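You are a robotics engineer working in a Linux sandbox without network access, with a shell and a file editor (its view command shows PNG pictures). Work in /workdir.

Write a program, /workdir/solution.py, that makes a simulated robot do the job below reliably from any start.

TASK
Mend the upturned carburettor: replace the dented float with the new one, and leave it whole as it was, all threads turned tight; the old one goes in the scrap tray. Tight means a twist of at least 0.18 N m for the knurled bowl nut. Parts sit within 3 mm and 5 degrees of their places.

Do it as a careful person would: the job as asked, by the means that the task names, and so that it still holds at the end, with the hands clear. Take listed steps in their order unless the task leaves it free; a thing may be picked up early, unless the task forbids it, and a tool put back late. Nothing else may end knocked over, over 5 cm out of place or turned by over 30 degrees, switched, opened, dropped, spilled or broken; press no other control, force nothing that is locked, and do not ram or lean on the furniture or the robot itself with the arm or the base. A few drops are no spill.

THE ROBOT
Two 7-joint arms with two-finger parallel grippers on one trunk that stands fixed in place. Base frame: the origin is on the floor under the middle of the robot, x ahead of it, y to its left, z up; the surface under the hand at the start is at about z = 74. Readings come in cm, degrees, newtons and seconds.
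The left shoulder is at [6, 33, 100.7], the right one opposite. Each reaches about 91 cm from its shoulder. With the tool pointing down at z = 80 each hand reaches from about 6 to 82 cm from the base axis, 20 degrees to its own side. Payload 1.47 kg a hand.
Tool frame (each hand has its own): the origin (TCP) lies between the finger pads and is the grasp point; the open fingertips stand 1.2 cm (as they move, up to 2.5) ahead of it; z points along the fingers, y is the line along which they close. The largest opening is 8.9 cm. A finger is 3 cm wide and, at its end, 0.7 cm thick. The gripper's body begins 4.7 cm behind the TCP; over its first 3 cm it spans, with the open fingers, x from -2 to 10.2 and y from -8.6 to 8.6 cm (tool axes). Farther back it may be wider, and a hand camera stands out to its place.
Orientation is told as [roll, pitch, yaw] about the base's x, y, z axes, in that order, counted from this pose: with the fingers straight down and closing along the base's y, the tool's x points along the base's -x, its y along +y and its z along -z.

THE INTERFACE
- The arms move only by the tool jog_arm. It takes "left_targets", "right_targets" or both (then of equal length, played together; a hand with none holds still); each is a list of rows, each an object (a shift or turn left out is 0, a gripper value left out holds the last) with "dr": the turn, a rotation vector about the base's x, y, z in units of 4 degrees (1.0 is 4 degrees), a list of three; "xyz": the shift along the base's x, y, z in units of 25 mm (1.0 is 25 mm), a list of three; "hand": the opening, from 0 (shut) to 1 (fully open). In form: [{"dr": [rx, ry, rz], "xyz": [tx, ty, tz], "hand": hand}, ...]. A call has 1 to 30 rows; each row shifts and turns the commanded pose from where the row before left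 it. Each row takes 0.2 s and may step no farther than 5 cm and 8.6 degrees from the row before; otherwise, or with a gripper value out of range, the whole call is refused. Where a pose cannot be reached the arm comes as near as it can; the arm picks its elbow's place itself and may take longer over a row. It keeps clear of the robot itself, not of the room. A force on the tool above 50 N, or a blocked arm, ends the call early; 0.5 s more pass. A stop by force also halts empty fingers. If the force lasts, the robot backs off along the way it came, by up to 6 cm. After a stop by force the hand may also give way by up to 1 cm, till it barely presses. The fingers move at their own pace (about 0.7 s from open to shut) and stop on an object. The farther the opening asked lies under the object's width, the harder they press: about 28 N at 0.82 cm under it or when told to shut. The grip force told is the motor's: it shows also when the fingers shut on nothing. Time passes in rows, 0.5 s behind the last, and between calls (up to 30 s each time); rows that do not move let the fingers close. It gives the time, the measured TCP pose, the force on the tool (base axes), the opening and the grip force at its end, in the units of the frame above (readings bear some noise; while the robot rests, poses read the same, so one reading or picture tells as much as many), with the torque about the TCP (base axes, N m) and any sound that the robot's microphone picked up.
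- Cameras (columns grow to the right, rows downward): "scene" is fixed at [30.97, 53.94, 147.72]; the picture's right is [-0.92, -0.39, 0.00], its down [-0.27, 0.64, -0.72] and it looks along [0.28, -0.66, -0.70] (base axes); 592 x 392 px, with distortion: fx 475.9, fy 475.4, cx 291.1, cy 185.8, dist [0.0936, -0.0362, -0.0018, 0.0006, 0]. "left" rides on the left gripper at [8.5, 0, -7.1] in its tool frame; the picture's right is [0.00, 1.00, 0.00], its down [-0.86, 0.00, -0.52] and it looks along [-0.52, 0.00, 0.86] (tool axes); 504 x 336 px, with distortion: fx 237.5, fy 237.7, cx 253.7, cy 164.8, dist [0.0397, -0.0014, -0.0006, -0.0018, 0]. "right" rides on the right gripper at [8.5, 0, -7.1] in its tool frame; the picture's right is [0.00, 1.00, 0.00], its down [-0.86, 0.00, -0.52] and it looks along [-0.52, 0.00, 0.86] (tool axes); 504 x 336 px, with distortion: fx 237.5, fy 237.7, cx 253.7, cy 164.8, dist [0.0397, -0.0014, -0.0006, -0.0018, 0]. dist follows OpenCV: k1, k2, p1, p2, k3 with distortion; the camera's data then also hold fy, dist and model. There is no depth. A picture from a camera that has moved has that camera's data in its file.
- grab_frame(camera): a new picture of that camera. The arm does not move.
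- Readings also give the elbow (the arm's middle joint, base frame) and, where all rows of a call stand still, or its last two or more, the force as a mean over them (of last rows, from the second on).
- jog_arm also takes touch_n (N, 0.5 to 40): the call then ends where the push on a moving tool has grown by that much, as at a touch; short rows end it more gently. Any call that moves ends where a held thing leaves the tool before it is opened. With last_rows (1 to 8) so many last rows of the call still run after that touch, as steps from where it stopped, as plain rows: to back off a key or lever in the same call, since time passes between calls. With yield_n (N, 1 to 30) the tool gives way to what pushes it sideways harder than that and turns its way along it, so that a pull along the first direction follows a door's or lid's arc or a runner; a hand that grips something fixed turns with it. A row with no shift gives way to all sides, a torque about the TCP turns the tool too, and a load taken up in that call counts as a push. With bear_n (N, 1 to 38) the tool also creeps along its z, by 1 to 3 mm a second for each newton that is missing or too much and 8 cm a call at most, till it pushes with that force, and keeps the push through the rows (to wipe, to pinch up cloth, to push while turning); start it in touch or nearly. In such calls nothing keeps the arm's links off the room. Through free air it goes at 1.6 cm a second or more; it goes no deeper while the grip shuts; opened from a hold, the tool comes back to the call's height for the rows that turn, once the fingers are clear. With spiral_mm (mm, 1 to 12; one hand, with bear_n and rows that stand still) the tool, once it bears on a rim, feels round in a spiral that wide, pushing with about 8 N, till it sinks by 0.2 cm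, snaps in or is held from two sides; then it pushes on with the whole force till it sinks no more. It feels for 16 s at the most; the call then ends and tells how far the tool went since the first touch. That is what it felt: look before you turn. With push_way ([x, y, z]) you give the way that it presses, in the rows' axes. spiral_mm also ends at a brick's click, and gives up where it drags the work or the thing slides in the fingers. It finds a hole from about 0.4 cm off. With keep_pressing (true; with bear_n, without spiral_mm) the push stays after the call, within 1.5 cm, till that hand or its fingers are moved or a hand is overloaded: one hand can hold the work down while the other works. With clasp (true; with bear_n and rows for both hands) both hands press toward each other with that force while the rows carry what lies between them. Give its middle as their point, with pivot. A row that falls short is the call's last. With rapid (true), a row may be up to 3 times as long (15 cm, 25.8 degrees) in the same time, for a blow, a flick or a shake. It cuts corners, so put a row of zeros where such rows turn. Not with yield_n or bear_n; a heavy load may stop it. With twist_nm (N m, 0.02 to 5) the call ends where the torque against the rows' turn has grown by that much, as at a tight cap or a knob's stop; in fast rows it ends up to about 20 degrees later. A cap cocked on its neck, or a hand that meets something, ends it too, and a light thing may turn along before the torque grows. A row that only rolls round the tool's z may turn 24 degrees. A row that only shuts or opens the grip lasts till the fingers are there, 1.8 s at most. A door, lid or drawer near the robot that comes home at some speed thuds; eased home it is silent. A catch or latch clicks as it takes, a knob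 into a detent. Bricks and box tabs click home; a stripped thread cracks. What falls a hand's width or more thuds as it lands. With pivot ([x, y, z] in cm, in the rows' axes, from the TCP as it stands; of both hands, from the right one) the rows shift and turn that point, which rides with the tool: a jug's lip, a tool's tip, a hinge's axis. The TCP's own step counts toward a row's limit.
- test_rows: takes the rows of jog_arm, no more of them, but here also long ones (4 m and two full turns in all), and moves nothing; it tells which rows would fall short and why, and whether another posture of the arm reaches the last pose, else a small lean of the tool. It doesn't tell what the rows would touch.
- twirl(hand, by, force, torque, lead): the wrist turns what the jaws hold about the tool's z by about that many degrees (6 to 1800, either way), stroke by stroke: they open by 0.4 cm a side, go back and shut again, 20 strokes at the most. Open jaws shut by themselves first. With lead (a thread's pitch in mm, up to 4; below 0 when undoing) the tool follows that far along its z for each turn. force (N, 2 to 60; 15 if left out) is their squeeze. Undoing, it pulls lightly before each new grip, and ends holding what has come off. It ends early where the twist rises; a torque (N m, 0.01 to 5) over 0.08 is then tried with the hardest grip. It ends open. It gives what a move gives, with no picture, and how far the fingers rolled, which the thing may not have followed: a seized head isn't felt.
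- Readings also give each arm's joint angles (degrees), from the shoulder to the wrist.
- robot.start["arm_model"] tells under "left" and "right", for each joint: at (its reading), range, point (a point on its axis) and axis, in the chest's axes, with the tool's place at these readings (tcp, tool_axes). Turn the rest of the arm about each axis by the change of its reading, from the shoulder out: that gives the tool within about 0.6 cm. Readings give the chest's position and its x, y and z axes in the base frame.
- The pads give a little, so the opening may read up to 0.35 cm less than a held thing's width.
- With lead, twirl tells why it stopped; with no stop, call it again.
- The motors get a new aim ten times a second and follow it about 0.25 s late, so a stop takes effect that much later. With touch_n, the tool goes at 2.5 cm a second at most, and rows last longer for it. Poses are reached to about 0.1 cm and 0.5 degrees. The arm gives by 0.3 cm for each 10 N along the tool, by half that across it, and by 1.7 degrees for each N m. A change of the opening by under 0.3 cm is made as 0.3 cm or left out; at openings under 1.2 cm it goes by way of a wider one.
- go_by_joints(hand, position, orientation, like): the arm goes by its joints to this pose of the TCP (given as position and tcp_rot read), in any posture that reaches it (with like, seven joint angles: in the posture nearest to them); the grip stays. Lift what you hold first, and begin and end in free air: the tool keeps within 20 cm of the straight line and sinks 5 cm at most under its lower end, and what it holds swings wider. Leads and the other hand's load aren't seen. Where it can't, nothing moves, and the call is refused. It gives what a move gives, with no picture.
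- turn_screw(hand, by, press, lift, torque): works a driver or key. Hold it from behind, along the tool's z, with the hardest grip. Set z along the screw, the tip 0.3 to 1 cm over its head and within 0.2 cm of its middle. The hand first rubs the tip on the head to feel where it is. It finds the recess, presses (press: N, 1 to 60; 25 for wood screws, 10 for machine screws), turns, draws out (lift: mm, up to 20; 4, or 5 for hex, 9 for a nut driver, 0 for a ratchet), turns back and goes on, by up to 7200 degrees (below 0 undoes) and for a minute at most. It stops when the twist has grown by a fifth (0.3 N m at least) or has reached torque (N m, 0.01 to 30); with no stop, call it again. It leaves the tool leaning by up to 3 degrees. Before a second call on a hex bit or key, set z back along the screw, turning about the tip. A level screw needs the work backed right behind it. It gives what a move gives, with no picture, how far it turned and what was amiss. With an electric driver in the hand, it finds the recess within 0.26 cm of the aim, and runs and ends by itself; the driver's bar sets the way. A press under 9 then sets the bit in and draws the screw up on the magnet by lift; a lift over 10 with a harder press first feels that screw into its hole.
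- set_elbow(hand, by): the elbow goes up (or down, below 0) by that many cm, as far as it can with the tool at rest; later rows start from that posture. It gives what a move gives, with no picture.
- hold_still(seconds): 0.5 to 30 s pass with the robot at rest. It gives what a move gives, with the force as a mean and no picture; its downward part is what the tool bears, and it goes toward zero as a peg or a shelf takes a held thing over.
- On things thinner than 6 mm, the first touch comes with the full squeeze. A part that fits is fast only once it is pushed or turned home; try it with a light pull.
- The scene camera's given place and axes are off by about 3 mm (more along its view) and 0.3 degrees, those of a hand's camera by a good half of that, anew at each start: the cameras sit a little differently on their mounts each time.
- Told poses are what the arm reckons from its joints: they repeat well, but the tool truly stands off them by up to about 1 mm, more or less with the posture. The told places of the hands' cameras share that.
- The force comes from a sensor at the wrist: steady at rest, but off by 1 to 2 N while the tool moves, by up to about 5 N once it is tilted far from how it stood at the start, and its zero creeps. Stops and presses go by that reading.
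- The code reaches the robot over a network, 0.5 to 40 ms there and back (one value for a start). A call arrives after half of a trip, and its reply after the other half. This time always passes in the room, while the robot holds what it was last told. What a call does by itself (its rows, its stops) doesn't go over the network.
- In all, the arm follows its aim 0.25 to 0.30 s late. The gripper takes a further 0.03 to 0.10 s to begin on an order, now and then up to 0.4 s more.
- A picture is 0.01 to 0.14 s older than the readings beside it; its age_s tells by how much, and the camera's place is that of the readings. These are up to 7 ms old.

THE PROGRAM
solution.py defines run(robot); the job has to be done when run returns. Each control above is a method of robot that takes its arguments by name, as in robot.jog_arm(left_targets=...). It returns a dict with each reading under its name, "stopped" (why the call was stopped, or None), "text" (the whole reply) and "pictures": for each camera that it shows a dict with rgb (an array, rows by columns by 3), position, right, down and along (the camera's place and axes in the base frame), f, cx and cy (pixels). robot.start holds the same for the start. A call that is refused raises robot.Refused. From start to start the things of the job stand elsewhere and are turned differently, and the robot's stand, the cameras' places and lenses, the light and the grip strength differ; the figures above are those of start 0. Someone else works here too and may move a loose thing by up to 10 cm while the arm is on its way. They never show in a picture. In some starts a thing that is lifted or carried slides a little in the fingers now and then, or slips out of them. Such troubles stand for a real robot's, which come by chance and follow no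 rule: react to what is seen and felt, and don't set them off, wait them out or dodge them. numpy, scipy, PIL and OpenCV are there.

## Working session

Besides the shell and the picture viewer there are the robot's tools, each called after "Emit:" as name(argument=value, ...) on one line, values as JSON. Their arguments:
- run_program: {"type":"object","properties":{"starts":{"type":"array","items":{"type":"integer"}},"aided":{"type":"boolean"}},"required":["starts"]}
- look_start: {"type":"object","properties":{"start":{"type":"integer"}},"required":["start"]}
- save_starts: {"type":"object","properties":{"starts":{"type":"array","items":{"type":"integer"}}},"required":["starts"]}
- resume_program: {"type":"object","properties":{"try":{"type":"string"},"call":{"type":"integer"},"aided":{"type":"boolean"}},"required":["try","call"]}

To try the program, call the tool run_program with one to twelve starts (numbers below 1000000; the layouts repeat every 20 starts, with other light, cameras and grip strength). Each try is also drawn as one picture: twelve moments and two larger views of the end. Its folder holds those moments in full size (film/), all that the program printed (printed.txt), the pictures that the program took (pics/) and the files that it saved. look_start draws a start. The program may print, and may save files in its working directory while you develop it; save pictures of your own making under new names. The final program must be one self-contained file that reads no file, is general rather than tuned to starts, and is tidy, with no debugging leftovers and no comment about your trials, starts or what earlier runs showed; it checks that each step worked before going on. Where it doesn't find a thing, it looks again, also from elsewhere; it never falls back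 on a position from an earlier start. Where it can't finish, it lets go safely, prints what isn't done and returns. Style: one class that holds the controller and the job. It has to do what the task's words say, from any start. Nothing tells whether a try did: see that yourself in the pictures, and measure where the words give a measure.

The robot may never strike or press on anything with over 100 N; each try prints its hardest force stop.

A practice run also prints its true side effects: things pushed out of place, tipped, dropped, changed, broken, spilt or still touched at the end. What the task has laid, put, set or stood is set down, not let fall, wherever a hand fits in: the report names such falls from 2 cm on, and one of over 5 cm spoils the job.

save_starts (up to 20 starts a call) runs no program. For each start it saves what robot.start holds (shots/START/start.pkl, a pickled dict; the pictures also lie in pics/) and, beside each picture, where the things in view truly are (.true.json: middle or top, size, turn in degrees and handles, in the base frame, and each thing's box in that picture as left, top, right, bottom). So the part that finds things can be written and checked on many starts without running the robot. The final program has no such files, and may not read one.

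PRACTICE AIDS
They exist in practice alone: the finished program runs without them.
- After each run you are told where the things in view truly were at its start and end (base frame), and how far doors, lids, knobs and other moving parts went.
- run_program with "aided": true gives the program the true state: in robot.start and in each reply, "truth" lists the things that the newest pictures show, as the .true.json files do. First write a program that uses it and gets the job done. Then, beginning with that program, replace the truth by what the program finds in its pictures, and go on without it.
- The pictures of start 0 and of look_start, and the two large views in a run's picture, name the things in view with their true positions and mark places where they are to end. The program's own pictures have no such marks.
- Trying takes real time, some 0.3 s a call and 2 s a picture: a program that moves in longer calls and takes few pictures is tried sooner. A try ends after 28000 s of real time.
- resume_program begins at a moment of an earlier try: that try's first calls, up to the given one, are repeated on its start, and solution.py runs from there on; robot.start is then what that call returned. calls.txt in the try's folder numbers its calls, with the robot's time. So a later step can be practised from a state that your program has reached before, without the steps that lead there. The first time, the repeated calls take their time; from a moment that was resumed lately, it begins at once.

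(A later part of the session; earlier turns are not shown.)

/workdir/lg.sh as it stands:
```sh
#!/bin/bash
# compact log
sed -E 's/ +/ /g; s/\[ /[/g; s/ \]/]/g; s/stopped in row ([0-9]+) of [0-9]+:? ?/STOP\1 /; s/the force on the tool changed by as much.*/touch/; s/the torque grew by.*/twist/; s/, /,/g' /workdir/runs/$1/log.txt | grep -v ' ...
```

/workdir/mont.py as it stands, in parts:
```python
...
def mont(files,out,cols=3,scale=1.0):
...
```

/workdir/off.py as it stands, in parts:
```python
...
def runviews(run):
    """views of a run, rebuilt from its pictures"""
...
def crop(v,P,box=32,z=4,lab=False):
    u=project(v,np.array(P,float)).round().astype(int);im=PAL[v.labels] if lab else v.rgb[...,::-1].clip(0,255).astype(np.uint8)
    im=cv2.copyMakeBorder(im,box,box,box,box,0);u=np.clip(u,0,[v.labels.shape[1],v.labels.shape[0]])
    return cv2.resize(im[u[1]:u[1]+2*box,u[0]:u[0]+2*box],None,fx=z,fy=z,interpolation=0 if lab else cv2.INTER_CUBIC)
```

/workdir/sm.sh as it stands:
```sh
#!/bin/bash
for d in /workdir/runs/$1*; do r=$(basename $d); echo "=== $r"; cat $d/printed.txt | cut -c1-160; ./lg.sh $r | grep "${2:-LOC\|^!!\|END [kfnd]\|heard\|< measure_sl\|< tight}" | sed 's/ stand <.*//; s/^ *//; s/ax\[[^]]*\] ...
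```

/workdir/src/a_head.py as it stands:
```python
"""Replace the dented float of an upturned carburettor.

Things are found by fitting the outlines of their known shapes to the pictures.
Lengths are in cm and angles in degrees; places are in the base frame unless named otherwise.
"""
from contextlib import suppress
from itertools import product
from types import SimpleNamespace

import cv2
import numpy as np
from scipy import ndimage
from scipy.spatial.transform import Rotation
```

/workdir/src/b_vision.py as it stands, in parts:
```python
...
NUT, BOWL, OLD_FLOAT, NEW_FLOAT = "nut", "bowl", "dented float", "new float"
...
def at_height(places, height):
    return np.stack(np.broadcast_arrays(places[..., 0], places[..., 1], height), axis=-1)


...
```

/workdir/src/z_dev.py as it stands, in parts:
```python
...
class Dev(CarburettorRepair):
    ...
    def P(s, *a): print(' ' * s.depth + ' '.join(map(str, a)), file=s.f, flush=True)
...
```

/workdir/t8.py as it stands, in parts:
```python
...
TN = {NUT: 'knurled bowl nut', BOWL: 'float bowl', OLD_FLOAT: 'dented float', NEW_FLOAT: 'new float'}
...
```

Emit:
run_program(starts=[45,46,49,51,52,53,55,56,57,58,59,60], aided=true)

```text
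start 45: the program ran to its end; ended at 215 s after 121 calls; force stops 0; side effects: none; picture: runs/016_start45/film.png
truly, at the start (base frame, cm): upturned carburettor middle [53.1, 0.7, 82.2], turned -108.0 degrees; new float middle [55.5, -19.0, 76.1], turned -75.0 degrees; float bowl middle [53.1, 0.7, 85.8], turned -108.0 degrees; knurled bowl nut middle [53.1, 0.7, 88.3], turned -108.0 degrees; scrap tray top [54.6, 23.2, 76.2], turned -93.0 degrees; scrap tray middle [54.6, 23.2, 77.1], turned -93.0 degrees; carburettor board middle [54.1, 6.4, 74.9], turned -93.0 degrees
truly, at the end (base frame, cm): upturned carburettor middle [53.1, 0.7, 82.2], turned -108.0 degrees; new float middle [55.5, -19.0, 76.1], turned -73.0 degrees; float bowl middle [53.1, 0.7, 85.8], turned -108.0 degrees; knurled bowl nut middle [52.8, 2.9, 88.7], turned 15.0 degrees; scrap tray top [54.6, 23.2, 76.2], turned -93.0 degrees; scrap tray middle [54.6, 23.2, 77.1], turned -93.0 degrees; yellow duster middle [60.9, -49.3, 76.2], its own corners [[66.8, -47.0, 74.5], [71.5, -53.4, 75.7], [55.9, -43.5, 78.3], [60.4, -40.3, 74.1]], 20% lying open
Trying to take the nut off: test drop nut
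Trying to take the nut off: there is no room or reach to handle the nut
Trying to take the nut off: there is no room or reach to handle the nut
Trying to take the nut off: there is no room or reach to handle the nut
Trying to take the nut off: there is no room or reach to handle the nut
Trying to take the nut off: there is no room or reach to handle the nut
Trying to take the nut off: there is no room or reach to handle the nut
Trying to take the nut off: there is no room or reach to handle the nut
Not done: take the nut off; take the bowl off; put the dented float in the scrap tray; fit the new float; fit the bowl; screw the nut on tight; see that the dented float is still in the tray

start 46: the program ran to its end; ended at 1351 s after 779 calls; force stops 0; side effects: carb nut on the floor; picture: runs/016_start46/film.png
truly, at the start (base frame, cm): upturned carburettor middle [49.9, -2.7, 82.2], turned -100.0 degrees; new float middle [52.6, -23.4, 76.9], turned -156.0 degrees; float bowl middle [49.9, -2.7, 85.8], turned -100.0 degrees; knurled bowl nut middle [49.9, -2.7, 88.3], turned -100.0 degrees; scrap tray top [54.4, 16.7, 76.2], turned -102.0 degrees; scrap tray middle [54.4, 16.7, 77.1], turned -102.0 degrees; carburettor board middle [51.5, 0.1, 74.9], turned -102.0 degrees
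truly, at the end (base frame, cm): upturned carburettor middle [49.9, -2.7, 82.2], turned -100.0 degrees; new float middle [52.6, -23.4, 76.9], turned -156.0 degrees; float bowl middle [49.1, -2.4, 86.7], turned -99.0 degrees; dented float middle [49.8, -2.6, 85.5], turned -100.0 degrees; scrap tray top [54.4, 16.7, 76.2], turned -102.0 degrees; carburettor board middle [51.5, 0.1, 74.9], turned -102.0 degrees; scrap tray middle [54.4, 16.7, 77.1], turned -102.0 degrees; carburettor leaflet middle [81.0, -13.8, 87.3], turned -97.0 degrees
Trying to take the nut off: test drop nut
Trying to take the nut off: the nut is nowhere to be seen
Trying to take the bowl off: test drop bowl
Trying to take the bowl off: the bowl is nowhere to be seen
Trying to take the bowl off: the bowl is nowhere to be seen
Trying to take the bowl off: the left hand was stopped or fell short
Trying to take the bowl off: the left hand was stopped or fell short
Trying to take the bowl off: the left hand was stopped or fell short
Trying to take the bowl off: the left hand was stopped or fell short
Trying to put the dented float in the scrap tray: the left hand was stopped or fell short
Trying to put the dented float in the scrap tray: the left hand was stopped or fell short
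Trying to put the dented float in the scrap tray: the left hand was stopped or fell short
Trying to put the dented float in the scrap tray: the left hand was stopped or fell short
Trying to put the dented float in the scrap tray: the left hand was stopped or fell short
Trying to put the dented float in the scrap tray: the left hand was stopped or fell short
Trying to put the dented float in the scrap tray: the left hand was stopped or fell short
Trying to put the dented float in the scrap tray: the left hand was stopped or fell short
Not done: put the dented float in the scrap tray; fit the new float; fit the bowl; screw the nut on tight; see that the dented float is still in the tray

start 49: the program ran to its end; ended at 242 s after 207 calls; force stops 0; side effects: none; picture: runs/016_start49/film.png
truly, at the start (base frame, cm): upturned carburettor middle [62.2, 5.0, 82.2], turned -98.0 degrees; new float middle [66.0, -21.3, 76.9], turned -56.0 degrees; float bowl middle [62.2, 5.0, 85.8], turned -98.0 degrees; knurled bowl nut middle [62.2, 5.0, 88.3], turned -98.0 degrees; scrap tray top [62.8, 19.3, 76.2], turned -97.0 degrees; carburettor board middle [61.4, 2.6, 74.9], turned -97.0 degrees; scrap tray middle [62.8, 19.3, 77.1], turned -97.0 degrees
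truly, at the end (base frame, cm): upturned carburettor middle [62.2, 4.9, 82.2], turned -98.0 degrees; new float middle [66.0, -21.3, 76.9], turned -56.0 degrees; float bowl middle [62.3, 4.9, 85.8], turned -98.0 degrees; knurled bowl nut middle [70.4, 4.7, 76.5], turned -125.0 degrees; scrap tray top [62.9, 19.3, 76.2], turned -97.0 degrees
Trying to take the nut off: test drop nut
Trying to take the nut off: there is no room or reach to handle the nut
Trying to take the nut off: there is no room or reach to handle the nut
Trying to take the nut off: the left hand was stopped or fell short
Trying to take the nut off: there is no room or reach to handle the nut
Trying to take the nut off: there is no room or reach to handle the nut
Trying to take the nut off: there is no room or reach to handle the nut
Trying to take the nut off: there is no room or reach to handle the nut
Not done: take the nut off; take the bowl off; put the dented float in the scrap tray; fit the new float; fit the bowl; screw the nut on tight; see that the dented float is still in the tray

start 51: the program ran to its end; ended at 966 s after 601 calls; force stops 0; side effects: none; picture: runs/016_start51/film.png
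truly, at the start (base frame, cm): upturned carburettor middle [52.7, -7.3, 82.2], turned -97.0 degrees; new float middle [66.0, -24.2, 76.1], turned -148.0 degrees; float bowl middle [52.7, -7.3, 85.8], turned -97.0 degrees; knurled bowl nut middle [52.7, -7.3, 88.3], turned -97.0 degrees; scrap tray top [57.6, 8.5, 76.2], turned 88.0 degrees; scrap tray middle [57.6, 8.5, 77.1], turned 88.0 degrees; carburettor board middle [54.9, -0.2, 74.9], turned -90.0 degrees
truly, at the end (base frame, cm): upturned carburettor middle [52.7, -7.3, 82.2], turned -97.0 degrees; new float middle [66.0, -24.2, 76.1], turned -148.0 degrees; float bowl middle [53.0, -6.6, 86.7], turned -95.0 degrees; knurled bowl nut middle [40.8, -16.9, 74.7], turned -8.0 degrees; scrap tray top [57.6, 8.5, 76.2], turned 88.0 degrees; yellow duster middle [60.9, -54.3, 76.2], its own corners [[66.8, -52.0, 74.5], [71.5, -58.4, 75.7], [55.9, -48.5, 78.3], [60.4, -45.3, 74.1]], 20% lying open
Trying to take the nut off: test drop nut
Trying to take the bowl off: test drop bowl
Trying to take the bowl off: the bowl is nowhere to be seen
Trying to put the dented float in the scrap tray: the dented float is nowhere to be seen
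Trying to put the dented float in the scrap tray: the dented float is nowhere to be seen
Trying to put the dented float in the scrap tray: the dented float is nowhere to be seen
Trying to put the dented float in the scrap tray: the dented float is nowhere to be seen
Trying to put the dented float in the scrap tray: the dented float is nowhere to be seen
Trying to put the dented float in the scrap tray: the dented float is nowhere to be seen
Trying to put the dented float in the scrap tray: the dented float is nowhere to be seen
Trying to put the dented float in the scrap tray: the dented float is nowhere to be seen
Not done: put the dented float in the scrap tray; fit the new float; fit the bowl; screw the nut on tight; see that the dented float is still in the tray

start 52: the program ran to its end; ended at 221 s after 121 calls; force stops 0; side effects: none; picture: runs/016_start52/film.png
truly, at the start (base frame, cm): upturned carburettor middle [54.3, -12.6, 82.2], turned -82.0 degrees; new float middle [60.2, -25.4, 76.9], turned -86.0 degrees; float bowl middle [54.3, -12.6, 85.8], turned -82.0 degrees; knurled bowl nut middle [54.3, -12.6, 88.3], turned -82.0 degrees; scrap tray top [54.3, 9.6, 76.2], turned -86.0 degrees; scrap tray middle [54.3, 9.6, 77.1], turned -86.0 degrees; carburettor board middle [56.0, -7.1, 74.9], turned -86.0 degrees
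truly, at the end (base frame, cm): upturned carburettor middle [54.3, -12.6, 82.2], turned -82.0 degrees; new float middle [60.2, -25.4, 76.9], turned -86.0 degrees; float bowl middle [54.3, -12.6, 85.8], turned -82.0 degrees; knurled bowl nut middle [55.5, -14.0, 88.3], turned 38.0 degrees; scrap tray top [54.3, 9.6, 76.2], turned -86.0 degrees
Trying to take the nut off: test drop nut
Trying to take the nut off: there is no room or reach to handle the nut
Trying to take the nut off: there is no room or reach to handle the nut
Trying to take the nut off: there is no room or reach to handle the nut
Trying to take the nut off: there is no room or reach to handle the nut
Trying to take the nut off: there is no room or reach to handle the nut
Trying to take the nut off: there is no room or reach to handle the nut
Trying to take the nut off: there is no room or reach to handle the nut
Not done: take the nut off; take the bowl off; put the dented float in the scrap tray; fit the new float; fit the bowl; screw the nut on tight; see that the dented float is still in the tray

start 53: the program ran to its end; ended at 1007 s after 521 calls; force stops 0; side effects: carb nut on the floor; picture: runs/016_start53/film.png
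truly, at the start (base frame, cm): upturned carburettor middle [55.1, -4.6, 82.2], turned -72.0 degrees; new float middle [61.6, -15.6, 76.9], turned -141.0 degrees; float bowl middle [55.1, -4.6, 85.8], turned -72.0 degrees; knurled bowl nut middle [55.1, -4.6, 88.3], turned -72.0 degrees; scrap tray top [50.5, 15.4, 76.2], turned -79.0 degrees; scrap tray middle [50.5, 15.4, 77.1], turned -79.0 degrees; carburettor board middle [54.3, -1.0, 74.9], turned -79.0 degrees
truly, at the end (base frame, cm): upturned carburettor middle [55.1, -4.6, 82.2], turned -72.0 degrees; new float middle [61.6, -15.6, 76.9], turned -141.0 degrees; float bowl middle [55.1, -4.6, 85.8], turned -72.0 degrees; scrap tray top [50.5, 15.4, 76.2], turned -79.0 degrees; scrap tray middle [50.5, 15.4, 77.1], turned -79.0 degrees; yellow duster middle [60.9, -54.3, 76.2], its own corners [[66.8, -52.0, 74.5], [71.5, -58.4, 75.7], [55.9, -48.4, 78.3], [60.4, -45.3, 74.1]], 20% lying open
Trying to take the nut off: test drop nut
Trying to take the nut off: the nut is nowhere to be seen
Trying to take the nut off: the nut is nowhere to be seen
Trying to take the nut off: the nut is nowhere to be seen
Trying to take the nut off: the nut is nowhere to be seen
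Trying to take the nut off: there is no room or reach to handle the nut
Trying to take the nut off: there is no room or reach to handle the nut
Trying to take the nut off: there is no room or reach to handle the nut
Not done: take the nut off; take the bowl off; put the dented float in the scrap tray; fit the new float; fit the bowl; screw the nut on tight; see that the dented float is still in the tray

start 55: the program ran to its end; ended at 1463 s after 831 calls; force stops 0; side effects: none; picture: runs/016_start55/film.png
truly, at the start (base frame, cm): upturned carburettor middle [55.6, 14.8, 82.2], turned -101.0 degrees; new float middle [64.8, -13.0, 76.0], turned 144.0 degrees; float bowl middle [55.6, 14.8, 85.8], turned -101.0 degrees; knurled bowl nut middle [55.6, 14.8, 88.3], turned -101.0 degrees; scrap tray top [54.8, 29.1, 76.2], turned -89.0 degrees; scrap tray middle [54.8, 29.1, 77.1], turned -89.0 degrees; carburettor board middle [55.5, 12.3, 74.9], turned -89.0 degrees
truly, at the end (base frame, cm): upturned carburettor middle [55.5, 14.8, 82.2], turned -101.0 degrees; new float middle [64.7, -13.0, 76.0], turned 144.0 degrees; float bowl middle [56.0, 14.0, 86.7], turned -96.0 degrees; knurled bowl nut middle [40.0, 15.0, 74.7], turned 97.0 degrees; dented float middle [55.6, 14.7, 85.5], turned -101.0 degrees; scrap tray top [54.8, 29.1, 76.2], turned -89.0 degrees; scrap tray middle [54.8, 29.1, 77.1], turned -89.0 degrees
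Trying to take the nut off: test drop nut
Trying to take the nut off: there is no room or reach to handle the nut
Trying to take the bowl off: test drop bowl
Trying to take the bowl off: the bowl is nowhere to be seen
Trying to take the bowl off: the bowl is nowhere to be seen
Trying to take the bowl off: the bowl is nowhere to be seen
Trying to take the bowl off: the bowl is nowhere to be seen
Trying to take the bowl off: the bowl is nowhere to be seen
Trying to take the bowl off: the bowl is nowhere to be seen
Trying to take the bowl off: the bowl is nowhere to be seen
Not done: take the bowl off; put the dented float in the scrap tray; fit the new float; fit the bowl; screw the nut on tight; see that the dented float is still in the tray

start 56: the program ran to its end; ended at 718 s after 408 calls; force stops 0; side effects: carb bowl on the floor; carb nut on the floor; carb float old was dropped, not set down; picture: runs/016_start56/film.png
truly, at the start (base frame, cm): upturned carburettor middle [55.6, -7.5, 82.2], turned -80.0 degrees; new float middle [59.4, -25.2, 76.9], turned -87.0 degrees; float bowl middle [55.6, -7.5, 85.8], turned -80.0 degrees; knurled bowl nut middle [55.6, -7.5, 88.3], turned -80.0 degrees; scrap tray top [53.7, 9.8, 76.2], turned -87.0 degrees; carburettor board middle [55.3, -6.9, 74.9], turned -87.0 degrees; scrap tray middle [53.7, 9.8, 77.1], turned -87.0 degrees
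truly, at the end (base frame, cm): upturned carburettor middle [55.6, -7.6, 82.2], turned -80.0 degrees; new float middle [59.4, -25.2, 76.9], turned -87.0 degrees; dented float middle [60.3, -9.3, 78.8], turned -88.0 degrees; scrap tray top [53.7, 9.8, 76.2], turned -87.0 degrees
Trying to take the nut off: test drop nut
Trying to take the nut off: there is no room or reach to handle the nut
Trying to take the nut off: the nut is nowhere to be seen
Trying to take the nut off: there is no room or reach to handle the nut
Trying to take the bowl off: test drop bowl
Trying to put the dented float in the scrap tray: test drop dented float
Trying to put the dented float in the scrap tray: there is no room or reach to handle the dented float
Trying to put the dented float in the scrap tray: there is no room or reach to handle the dented float
Trying to put the dented float in the scrap tray: there is no room or reach to handle the dented float
Trying to put the dented float in the scrap tray: there is no room or reach to handle the dented float
Trying to put the dented float in the scrap tray: there is no room or reach to handle the dented float
Trying to put the dented float in the scrap tray: there is no room or reach to handle the dented float
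Trying to put the dented float in the scrap tray: there is no room or reach to handle the dented float
Not done: put the dented float in the scrap tray; fit the new float; fit the bowl; screw the nut on tight; see that the dented float is still in the tray

start 57: the program ran to its end; ended at 947 s after 565 calls; force stops 0; side effects: carb float old was dropped, not set down; picture: runs/016_start57/film.png
truly, at the start (base frame, cm): upturned carburettor middle [61.6, 1.6, 82.2], turned -95.0 degrees; new float middle [66.3, -19.8, 76.0], turned -38.0 degrees; float bowl middle [61.6, 1.6, 85.8], turned -95.0 degrees; knurled bowl nut middle [61.6, 1.6, 88.3], turned -95.0 degrees; scrap tray top [60.6, 22.5, 76.2], turned -90.0 degrees
truly, at the end (base frame, cm): upturned carburettor middle [61.6, 1.6, 82.2], turned -95.0 degrees; new float middle [66.3, -19.8, 76.0], turned -38.0 degrees; float bowl middle [45.6, 1.6, 75.8], turned 102.0 degrees; knurled bowl nut middle [72.8, 28.9, 75.3], turned -78.0 degrees; scrap tray top [60.6, 22.5, 76.2], turned -90.0 degrees; scrap tray middle [60.6, 22.5, 77.1], turned -90.0 degrees
Trying to take the nut off: test drop nut
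Trying to take the bowl off: test drop bowl
Trying to put the dented float in the scrap tray: test drop dented float
Trying to put the dented float in the scrap tray: the dented float is nowhere to be seen
Trying to put the dented float in the scrap tray: the dented float is nowhere to be seen
Trying to put the dented float in the scrap tray: the dented float is nowhere to be seen
Trying to put the dented float in the scrap tray: the dented float is nowhere to be seen
Trying to put the dented float in the scrap tray: the dented float is nowhere to be seen
Trying to put the dented float in the scrap tray: the dented float is nowhere to be seen
Trying to put the dented float in the scrap tray: the dented float is nowhere to be seen
Not done: put the dented float in the scrap tray; fit the new float; fit the bowl; screw the nut on tight; see that the dented float is still in the tray

start 58: the program ran to its end; ended at 349 s after 187 calls; force stops 0; side effects: carb nut on the floor; picture: runs/016_start58/film.png
truly, at the start (base frame, cm): upturned carburettor middle [57.3, 2.3, 82.2], turned -93.0 degrees; new float middle [62.8, -23.2, 76.1], turned 114.0 degrees; float bowl middle [57.3, 2.3, 85.8], turned -93.0 degrees; knurled bowl nut middle [57.3, 2.3, 88.3], turned -93.0 degrees; scrap tray top [54.5, 18.7, 76.2], turned -88.0 degrees; scrap tray middle [54.5, 18.7, 77.1], turned -88.0 degrees; carburettor board middle [55.7, 1.9, 74.9], turned -88.0 degrees
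truly, at the end (base frame, cm): upturned carburettor middle [57.3, 2.3, 82.2], turned -93.0 degrees; new float middle [62.8, -23.2, 76.1], turned 112.0 degrees; float bowl middle [58.0, 1.1, 87.0], turned -94.0 degrees; knurled bowl nut middle [-161.5, -79.8, 1.3], turned -166.0 degrees; dented float middle [57.2, 2.3, 85.5], turned -93.0 degrees; scrap tray top [54.5, 18.7, 76.2], turned -88.0 degrees; scrap tray middle [54.5, 18.7, 77.1], turned -88.0 degrees; yellow duster middle [60.9, -54.3, 76.2], its own corners [[66.8, -52.0, 74.5], [71.5, -58.4, 75.7], [55.9, -48.5, 78.3], [60.4, -45.3, 74.1]], 20% lying open
Trying to take the nut off: test drop nut
Trying to take the bowl off: test drop bowl
Trying to take the bowl off: there is no room or reach to handle the bowl
Trying to take the bowl off: there is no room or reach to handle the bowl
Trying to take the bowl off: there is no room or reach to handle the bowl
Trying to take the bowl off: there is no room or reach to handle the bowl
Trying to take the bowl off: there is no room or reach to handle the bowl
Trying to take the bowl off: there is no room or reach to handle the bowl
Trying to take the bowl off: there is no room or reach to handle the bowl
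Not done: take the bowl off; put the dented float in the scrap tray; fit the new float; fit the bowl; screw the nut on tight; see that the dented float is still in the tray

start 59: the program ran to its end; ended at 1565 s after 834 calls; force stops 0; side effects: carb bowl is still touched; picture: runs/016_start59/film.png
truly, at the start (base frame, cm): upturned carburettor middle [58.6, -9.4, 82.2], turned -106.0 degrees; new float middle [62.4, -33.9, 76.9], turned 14.0 degrees; float bowl middle [58.6, -9.4, 85.8], turned -106.0 degrees; knurled bowl nut middle [58.6, -9.4, 88.3], turned -106.0 degrees; scrap tray top [57.1, 6.8, 76.2], turned -94.0 degrees; scrap tray middle [57.1, 6.8, 77.1], turned -94.0 degrees; carburettor board middle [56.6, -10.0, 74.9], turned -94.0 degrees; carburettor leaflet middle [84.5, -4.0, 87.3], turned -94.0 degrees
truly, at the end (base frame, cm): upturned carburettor middle [58.5, -9.4, 82.2], turned -106.0 degrees; new float middle [62.4, -33.9, 76.9], turned 14.0 degrees; float bowl middle [17.8, -17.1, 76.0], turned 180.0 degrees; knurled bowl nut middle [41.2, -8.5, 74.7], turned -111.0 degrees; dented float middle [58.5, -9.4, 85.5], turned -106.0 degrees; scrap tray top [57.1, 7.4, 76.2], turned -97.0 degrees
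Trying to take the nut off: test drop nut
Trying to take the bowl off: test drop bowl
Trying to take the bowl off: the left hand was stopped or fell short
Trying to take the bowl off: the bowl is nowhere to be seen
Trying to take the bowl off: the bowl is nowhere to be seen
Trying to take the bowl off: the bowl is nowhere to be seen
Trying to take the bowl off: the bowl is nowhere to be seen
Trying to take the bowl off: the bowl is nowhere to be seen
Trying to take the bowl off: the bowl is nowhere to be seen
Not done: take the bowl off; put the dented float in the scrap tray; fit the new float; fit the bowl; screw the nut on tight; see that the dented float is still in the tray

start 60: the program ran to its end; ended at 864 s after 461 calls; force stops 0; side effects: none; picture: runs/016_start60/film.png
truly, at the start (base frame, cm): upturned carburettor middle [57.0, -5.1, 82.2], turned -113.0 degrees; new float middle [63.0, -19.1, 76.9], turned -48.0 degrees; float bowl middle [57.0, -5.1, 85.8], turned -113.0 degrees; knurled bowl nut middle [57.0, -5.1, 88.3], turned -113.0 degrees; scrap tray top [53.8, 14.4, 76.2], turned -84.0 degrees; scrap tray middle [53.8, 14.4, 77.1], turned -84.0 degrees; carburettor board middle [56.2, -2.3, 74.9], turned -84.0 degrees
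truly, at the end (base frame, cm): upturned carburettor middle [57.0, -5.1, 82.2], turned -113.0 degrees; new float middle [63.0, -19.1, 76.9], turned -48.0 degrees; float bowl middle [57.0, -5.1, 85.8], turned -113.0 degrees; knurled bowl nut middle [60.8, -8.3, 78.4], turned 26.0 degrees; scrap tray top [53.8, 14.4, 76.2], turned -84.0 degrees; scrap tray middle [53.8, 14.4, 77.1], turned -84.0 degrees
Trying to take the nut off: test drop nut
Trying to take the nut off: there is no room or reach to handle the nut
Trying to take the nut off: there is no room or reach to handle the nut
Trying to take the nut off: there is no room or reach to handle the nut
Trying to take the nut off: there is no room or reach to handle the nut
Trying to take the nut off: there is no room or reach to handle the nut
Trying to take the nut off: there is no room or reach to handle the nut
Trying to take the nut off: there is no room or reach to handle the nut
Not done: take the nut off; take the bowl off; put the dented float in the scrap tray; fit the new float; fit the bowl; screw the nut on tight; see that the dented float is still in the tray
```

```bash
cd /workdir; for d in runs/016*; do r=$(basename $d); echo "== $r"; ./lg.sh $r | grep 'LOC\|DROP\|END [kfd]\|< first' | sed 's/ stand <.*//; s/^ *//; s/ax\[[^]]*\]//' | awk '{k=$1 $2 substr($3,1,4) $NF; if(k!=p) print; p=k}' | cut -c1-130 | tail -n +2; done; python - <<'E'
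from off import *
from t8 import TN
ims=[]
for s,name in((45,NUT),(52,NUT),(49,NUT),(60,NUT),(51,BOWL),(58,BOWL),(56,OLD_FLOAT),(57,OLD_FLOAT)):
    run=f'016_start{s}';g=runviews(run);on=0;P=[]
    for l in open(f'runs/{run}/log.txt'):
        l=l.strip()
        if l.startswith('DROP '+name): on=1
        if on and l.startswith('PIC'): P.append(int(l.split()[1]))
    ims+=[crop(g(i),at_height(g.meta[i]['things'][STAND][0],82),105,1.5) for i in P[:2]]
mont(ims,'v/a.png',4)
E
```

```text
== 016_start45
DROP nut 1.4 101
LOC nut <[52.78 2.83 88.5]  m0.74 s1.59> tilt 58 err [-0.02 -0.07 -0.2] true tilt 56
END float bowl [53.1,0.7,85.8] -108.0 0
END knurled bowl nut [52.8,2.9,88.7] 15.0 56
== 016_start46
DROP nut 3.6 241
LOC nut <[76.91 0.28 81.01]  m0.62 s1.27> tilt 88 err [-12.09 46.48 80.31] true tilt 180
LOC bowl <[49.86 -2.71 85.8]  m0.69 s1.47> tilt 0 err [-0.04 -0.01 0.] true tilt 0
DROP bowl 1.4 132
LOC bowl <[71.48 51.45 78.6]  m0.42 s0.85> tilt 93 err [22.38 53.85 -8.1] true tilt 23
END float bowl [49.1,-2.4,86.7] -99.0 23
END knurled bowl nut [89.0,-46.2,0.7] 71.0 180
END dented float [49.8,-2.6,85.5] -100.0 0
== 016_start49
DROP nut 1.7 308
LOC nut <[70.29 4.72 76.5]  m0.69 s1.43> tilt 180 err [-0.11 0.02 -0.] true tilt 180
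< first_feasible [70.29 4.71 78.93 0. 0. 156.25]
LOC nut <[70.26 4.7 76.5]  m0.72 s1.46> tilt 180 err [-0.14 0. -0.] true tilt 180
END float bowl [62.3,4.9,85.8] -98.0 0
END knurled bowl nut [70.4,4.7,76.5] -125.0 180
== 016_start51
DROP nut 4.1 219
LOC nut <[40.86 -16.8 75.13]  m0.84 s1.78> tilt 156 err [0.06 0.1 0.43] true tilt 0
LOC bowl <[52.69 -7.23 85.8]  m0.63 s1.39> tilt 0 err [-0.01 0.07 0.] true tilt 0
DROP bowl 1.9 62
LOC bowl <[100.28 -49.55 75.9]  m0.52 s0.54> tilt 47 err [47.28 -42.95 -10.8] true tilt 23
END float bowl [53.0,-6.6,86.7] -95.0 23
END knurled bowl nut [40.8,-16.9,74.7] -8.0 0
END dented float [52.7,-7.2,85.5] -96.0 0
== 016_start52
DROP nut 1.8 306
LOC nut <[55.49 -13.96 88.26]  m0.58 s1.40> tilt 0 err [-0.01 0.04 -0.04] true tilt 0
END float bowl [54.3,-12.6,85.8] -82.0 0
END knurled bowl nut [55.5,-14.0,88.3] 38.0 0
== 016_start53
DROP nut 0.5 211
LOC nut <[62.79 -16.19 77.06]  m0.44 s0.91> tilt 90 err [54.39 12.41 76.36] true tilt 0
END float bowl [55.1,-4.6,85.8] -72.0 0
END knurled bowl nut [8.4,-28.6,0.7] -178.0 0
== 016_start55
DROP nut 0.8 327
LOC nut <[63.09 10.16 77.16]  m0.71 s1.54> tilt 136 err [-0.11 -0.14 0.66] true tilt 0
< first_feasible [63.12 10.37 78.68 0. 0. 143.39]
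< first_feasible [39.93 15.04 77.14 0. 0.1 152.1]
LOC bowl <[55.5 14.81 85.8]  m0.64 s1.39> tilt 0 err [-0. 0.01 0.] true tilt 0
DROP bowl 0.5 303
END float bowl [56.0,14.0,86.7] -96.0 23
END knurled bowl nut [40.0,15.0,74.7] 97.0 0
END dented float [55.6,14.7,85.5] -101.0 0
== 016_start56
DROP nut 4.1 200
LOC nut <[58.44 -24.51 76.11]  m0.45 s0.94> tilt 86 err [72.54 9.49 75.41] true tilt 180
LOC nut <[70.15 -63.13 75.35]  m0.43 s0.91> tilt 100 err [84.25 -29.13 74.65] true tilt 180
LOC bowl <[55.64 -7.6 85.8]  m0.71 s1.47> tilt 0 err [-0.06 -0. 0.] true tilt 0
DROP bowl 3.2 231
LOC bowl <[99.77 53.76 77.15]  m0.59 s0.52> tilt 46 err [62.77 290.16 74.45] true tilt 90
LOC dented float <[55.64 -7.61 85.5]  m0.53 s1.11> tilt 0 err [-0.06 -0.01 -0.] true tilt 0
DROP dented float 5.0 340
LOC dented float <[60.31 -9.37 78.5]  m0.62 s1.16> tilt 0 err [0.01 -0.07 -0.3] true tilt 0
END float bowl [37.0,-236.4,2.7] -129.0 90
END knurled bowl nut [-14.1,-34.0,0.7] 133.0 180
END dented float [60.3,-9.3,78.8] -88.0 0
== 016_start57
DROP nut 1.1 67
LOC nut <[72.85 28.9 75.37]  m0.66 s1.44> tilt 103 err [0.05 0. 0.07] true tilt 90
LOC bowl <[61.62 1.63 85.8]  m0.67 s1.46> tilt 0 err [-0.08 0.03 0.] true tilt 0
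DROP bowl 3.4 126
LOC bowl <[55.61 14.9 78.78]  m0.81 s1.65> tilt 35 err [0.01 0.1 -0.02] true tilt 34
< first_feasible [55.53 14.68 79.53 0. 18. 249.72]
< first_feasible [45.62 1.72 76.9 0. -16.61 241.43]
LOC dented float <[61.61 1.64 85.5]  m0.64 s1.32> tilt 0 err [-0.09 0.04 -0.] true tilt 0
DROP dented float 0.9 120
END float bowl [45.6,1.6,75.8] 102.0 0
END knurled bowl nut [72.8,28.9,75.3] -78.0 90
END dented float [61.7,1.6,85.5] -95.0 0
== 016_start58
DROP nut 0.9 167
LOC nut <[70.15 -58.09 75.38]  m0.46 s0.94> tilt 105 err [231.65 21.71 74.08] true tilt 90
LOC bowl <[57.28 2.21 85.8]  m0.58 s1.25> tilt 0 err [0.08 -0.09 0.] true tilt 0
DROP bowl 1.2 298
LOC bowl <[58.05 1.04 86.85]  m0.67 s1.41> tilt 31 err [0.05 -0.06 -0.15] true tilt 33
END float bowl [58.0,1.1,87.0] -94.0 33
END knurled bowl nut [-161.5,-79.8,1.3] -166.0 90
END dented float [57.2,2.3,85.5] -93.0 0
== 016_start59
DROP nut 3.9 121
LOC nut <[51.92 0.14 76.5]  m0.73 s1.56> tilt 180 err [-0.08 0.04 -0.] true tilt 180
< first_feasible [51.85 -0.3 78.78 0. -9. -99.18]
< first_feasible [41. -8.23 76.72 0. 63. -102.74]
LOC bowl <[58.51 -9.38 85.8]  m0.62 s1.32> tilt 0 err [0.01 0.02 0.] true tilt 0
DROP bowl 2.8 137
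END float bowl [17.8,-17.1,76.0] 180.0 90
END knurled bowl nut [41.2,-8.5,74.7] -111.0 0
END dented float [58.5,-9.4,85.5] -106.0 0
== 016_start60
DROP nut 4.9 320
LOC nut <[60.9 -8.19 78.74]  m0.60 s1.46> tilt 138 err [0.1 0.11 0.34] true tilt 0
END float bowl [57.0,-5.1,85.8] -113.0 0
END knurled bowl nut [60.8,-8.3,78.4] 26.0 0
```

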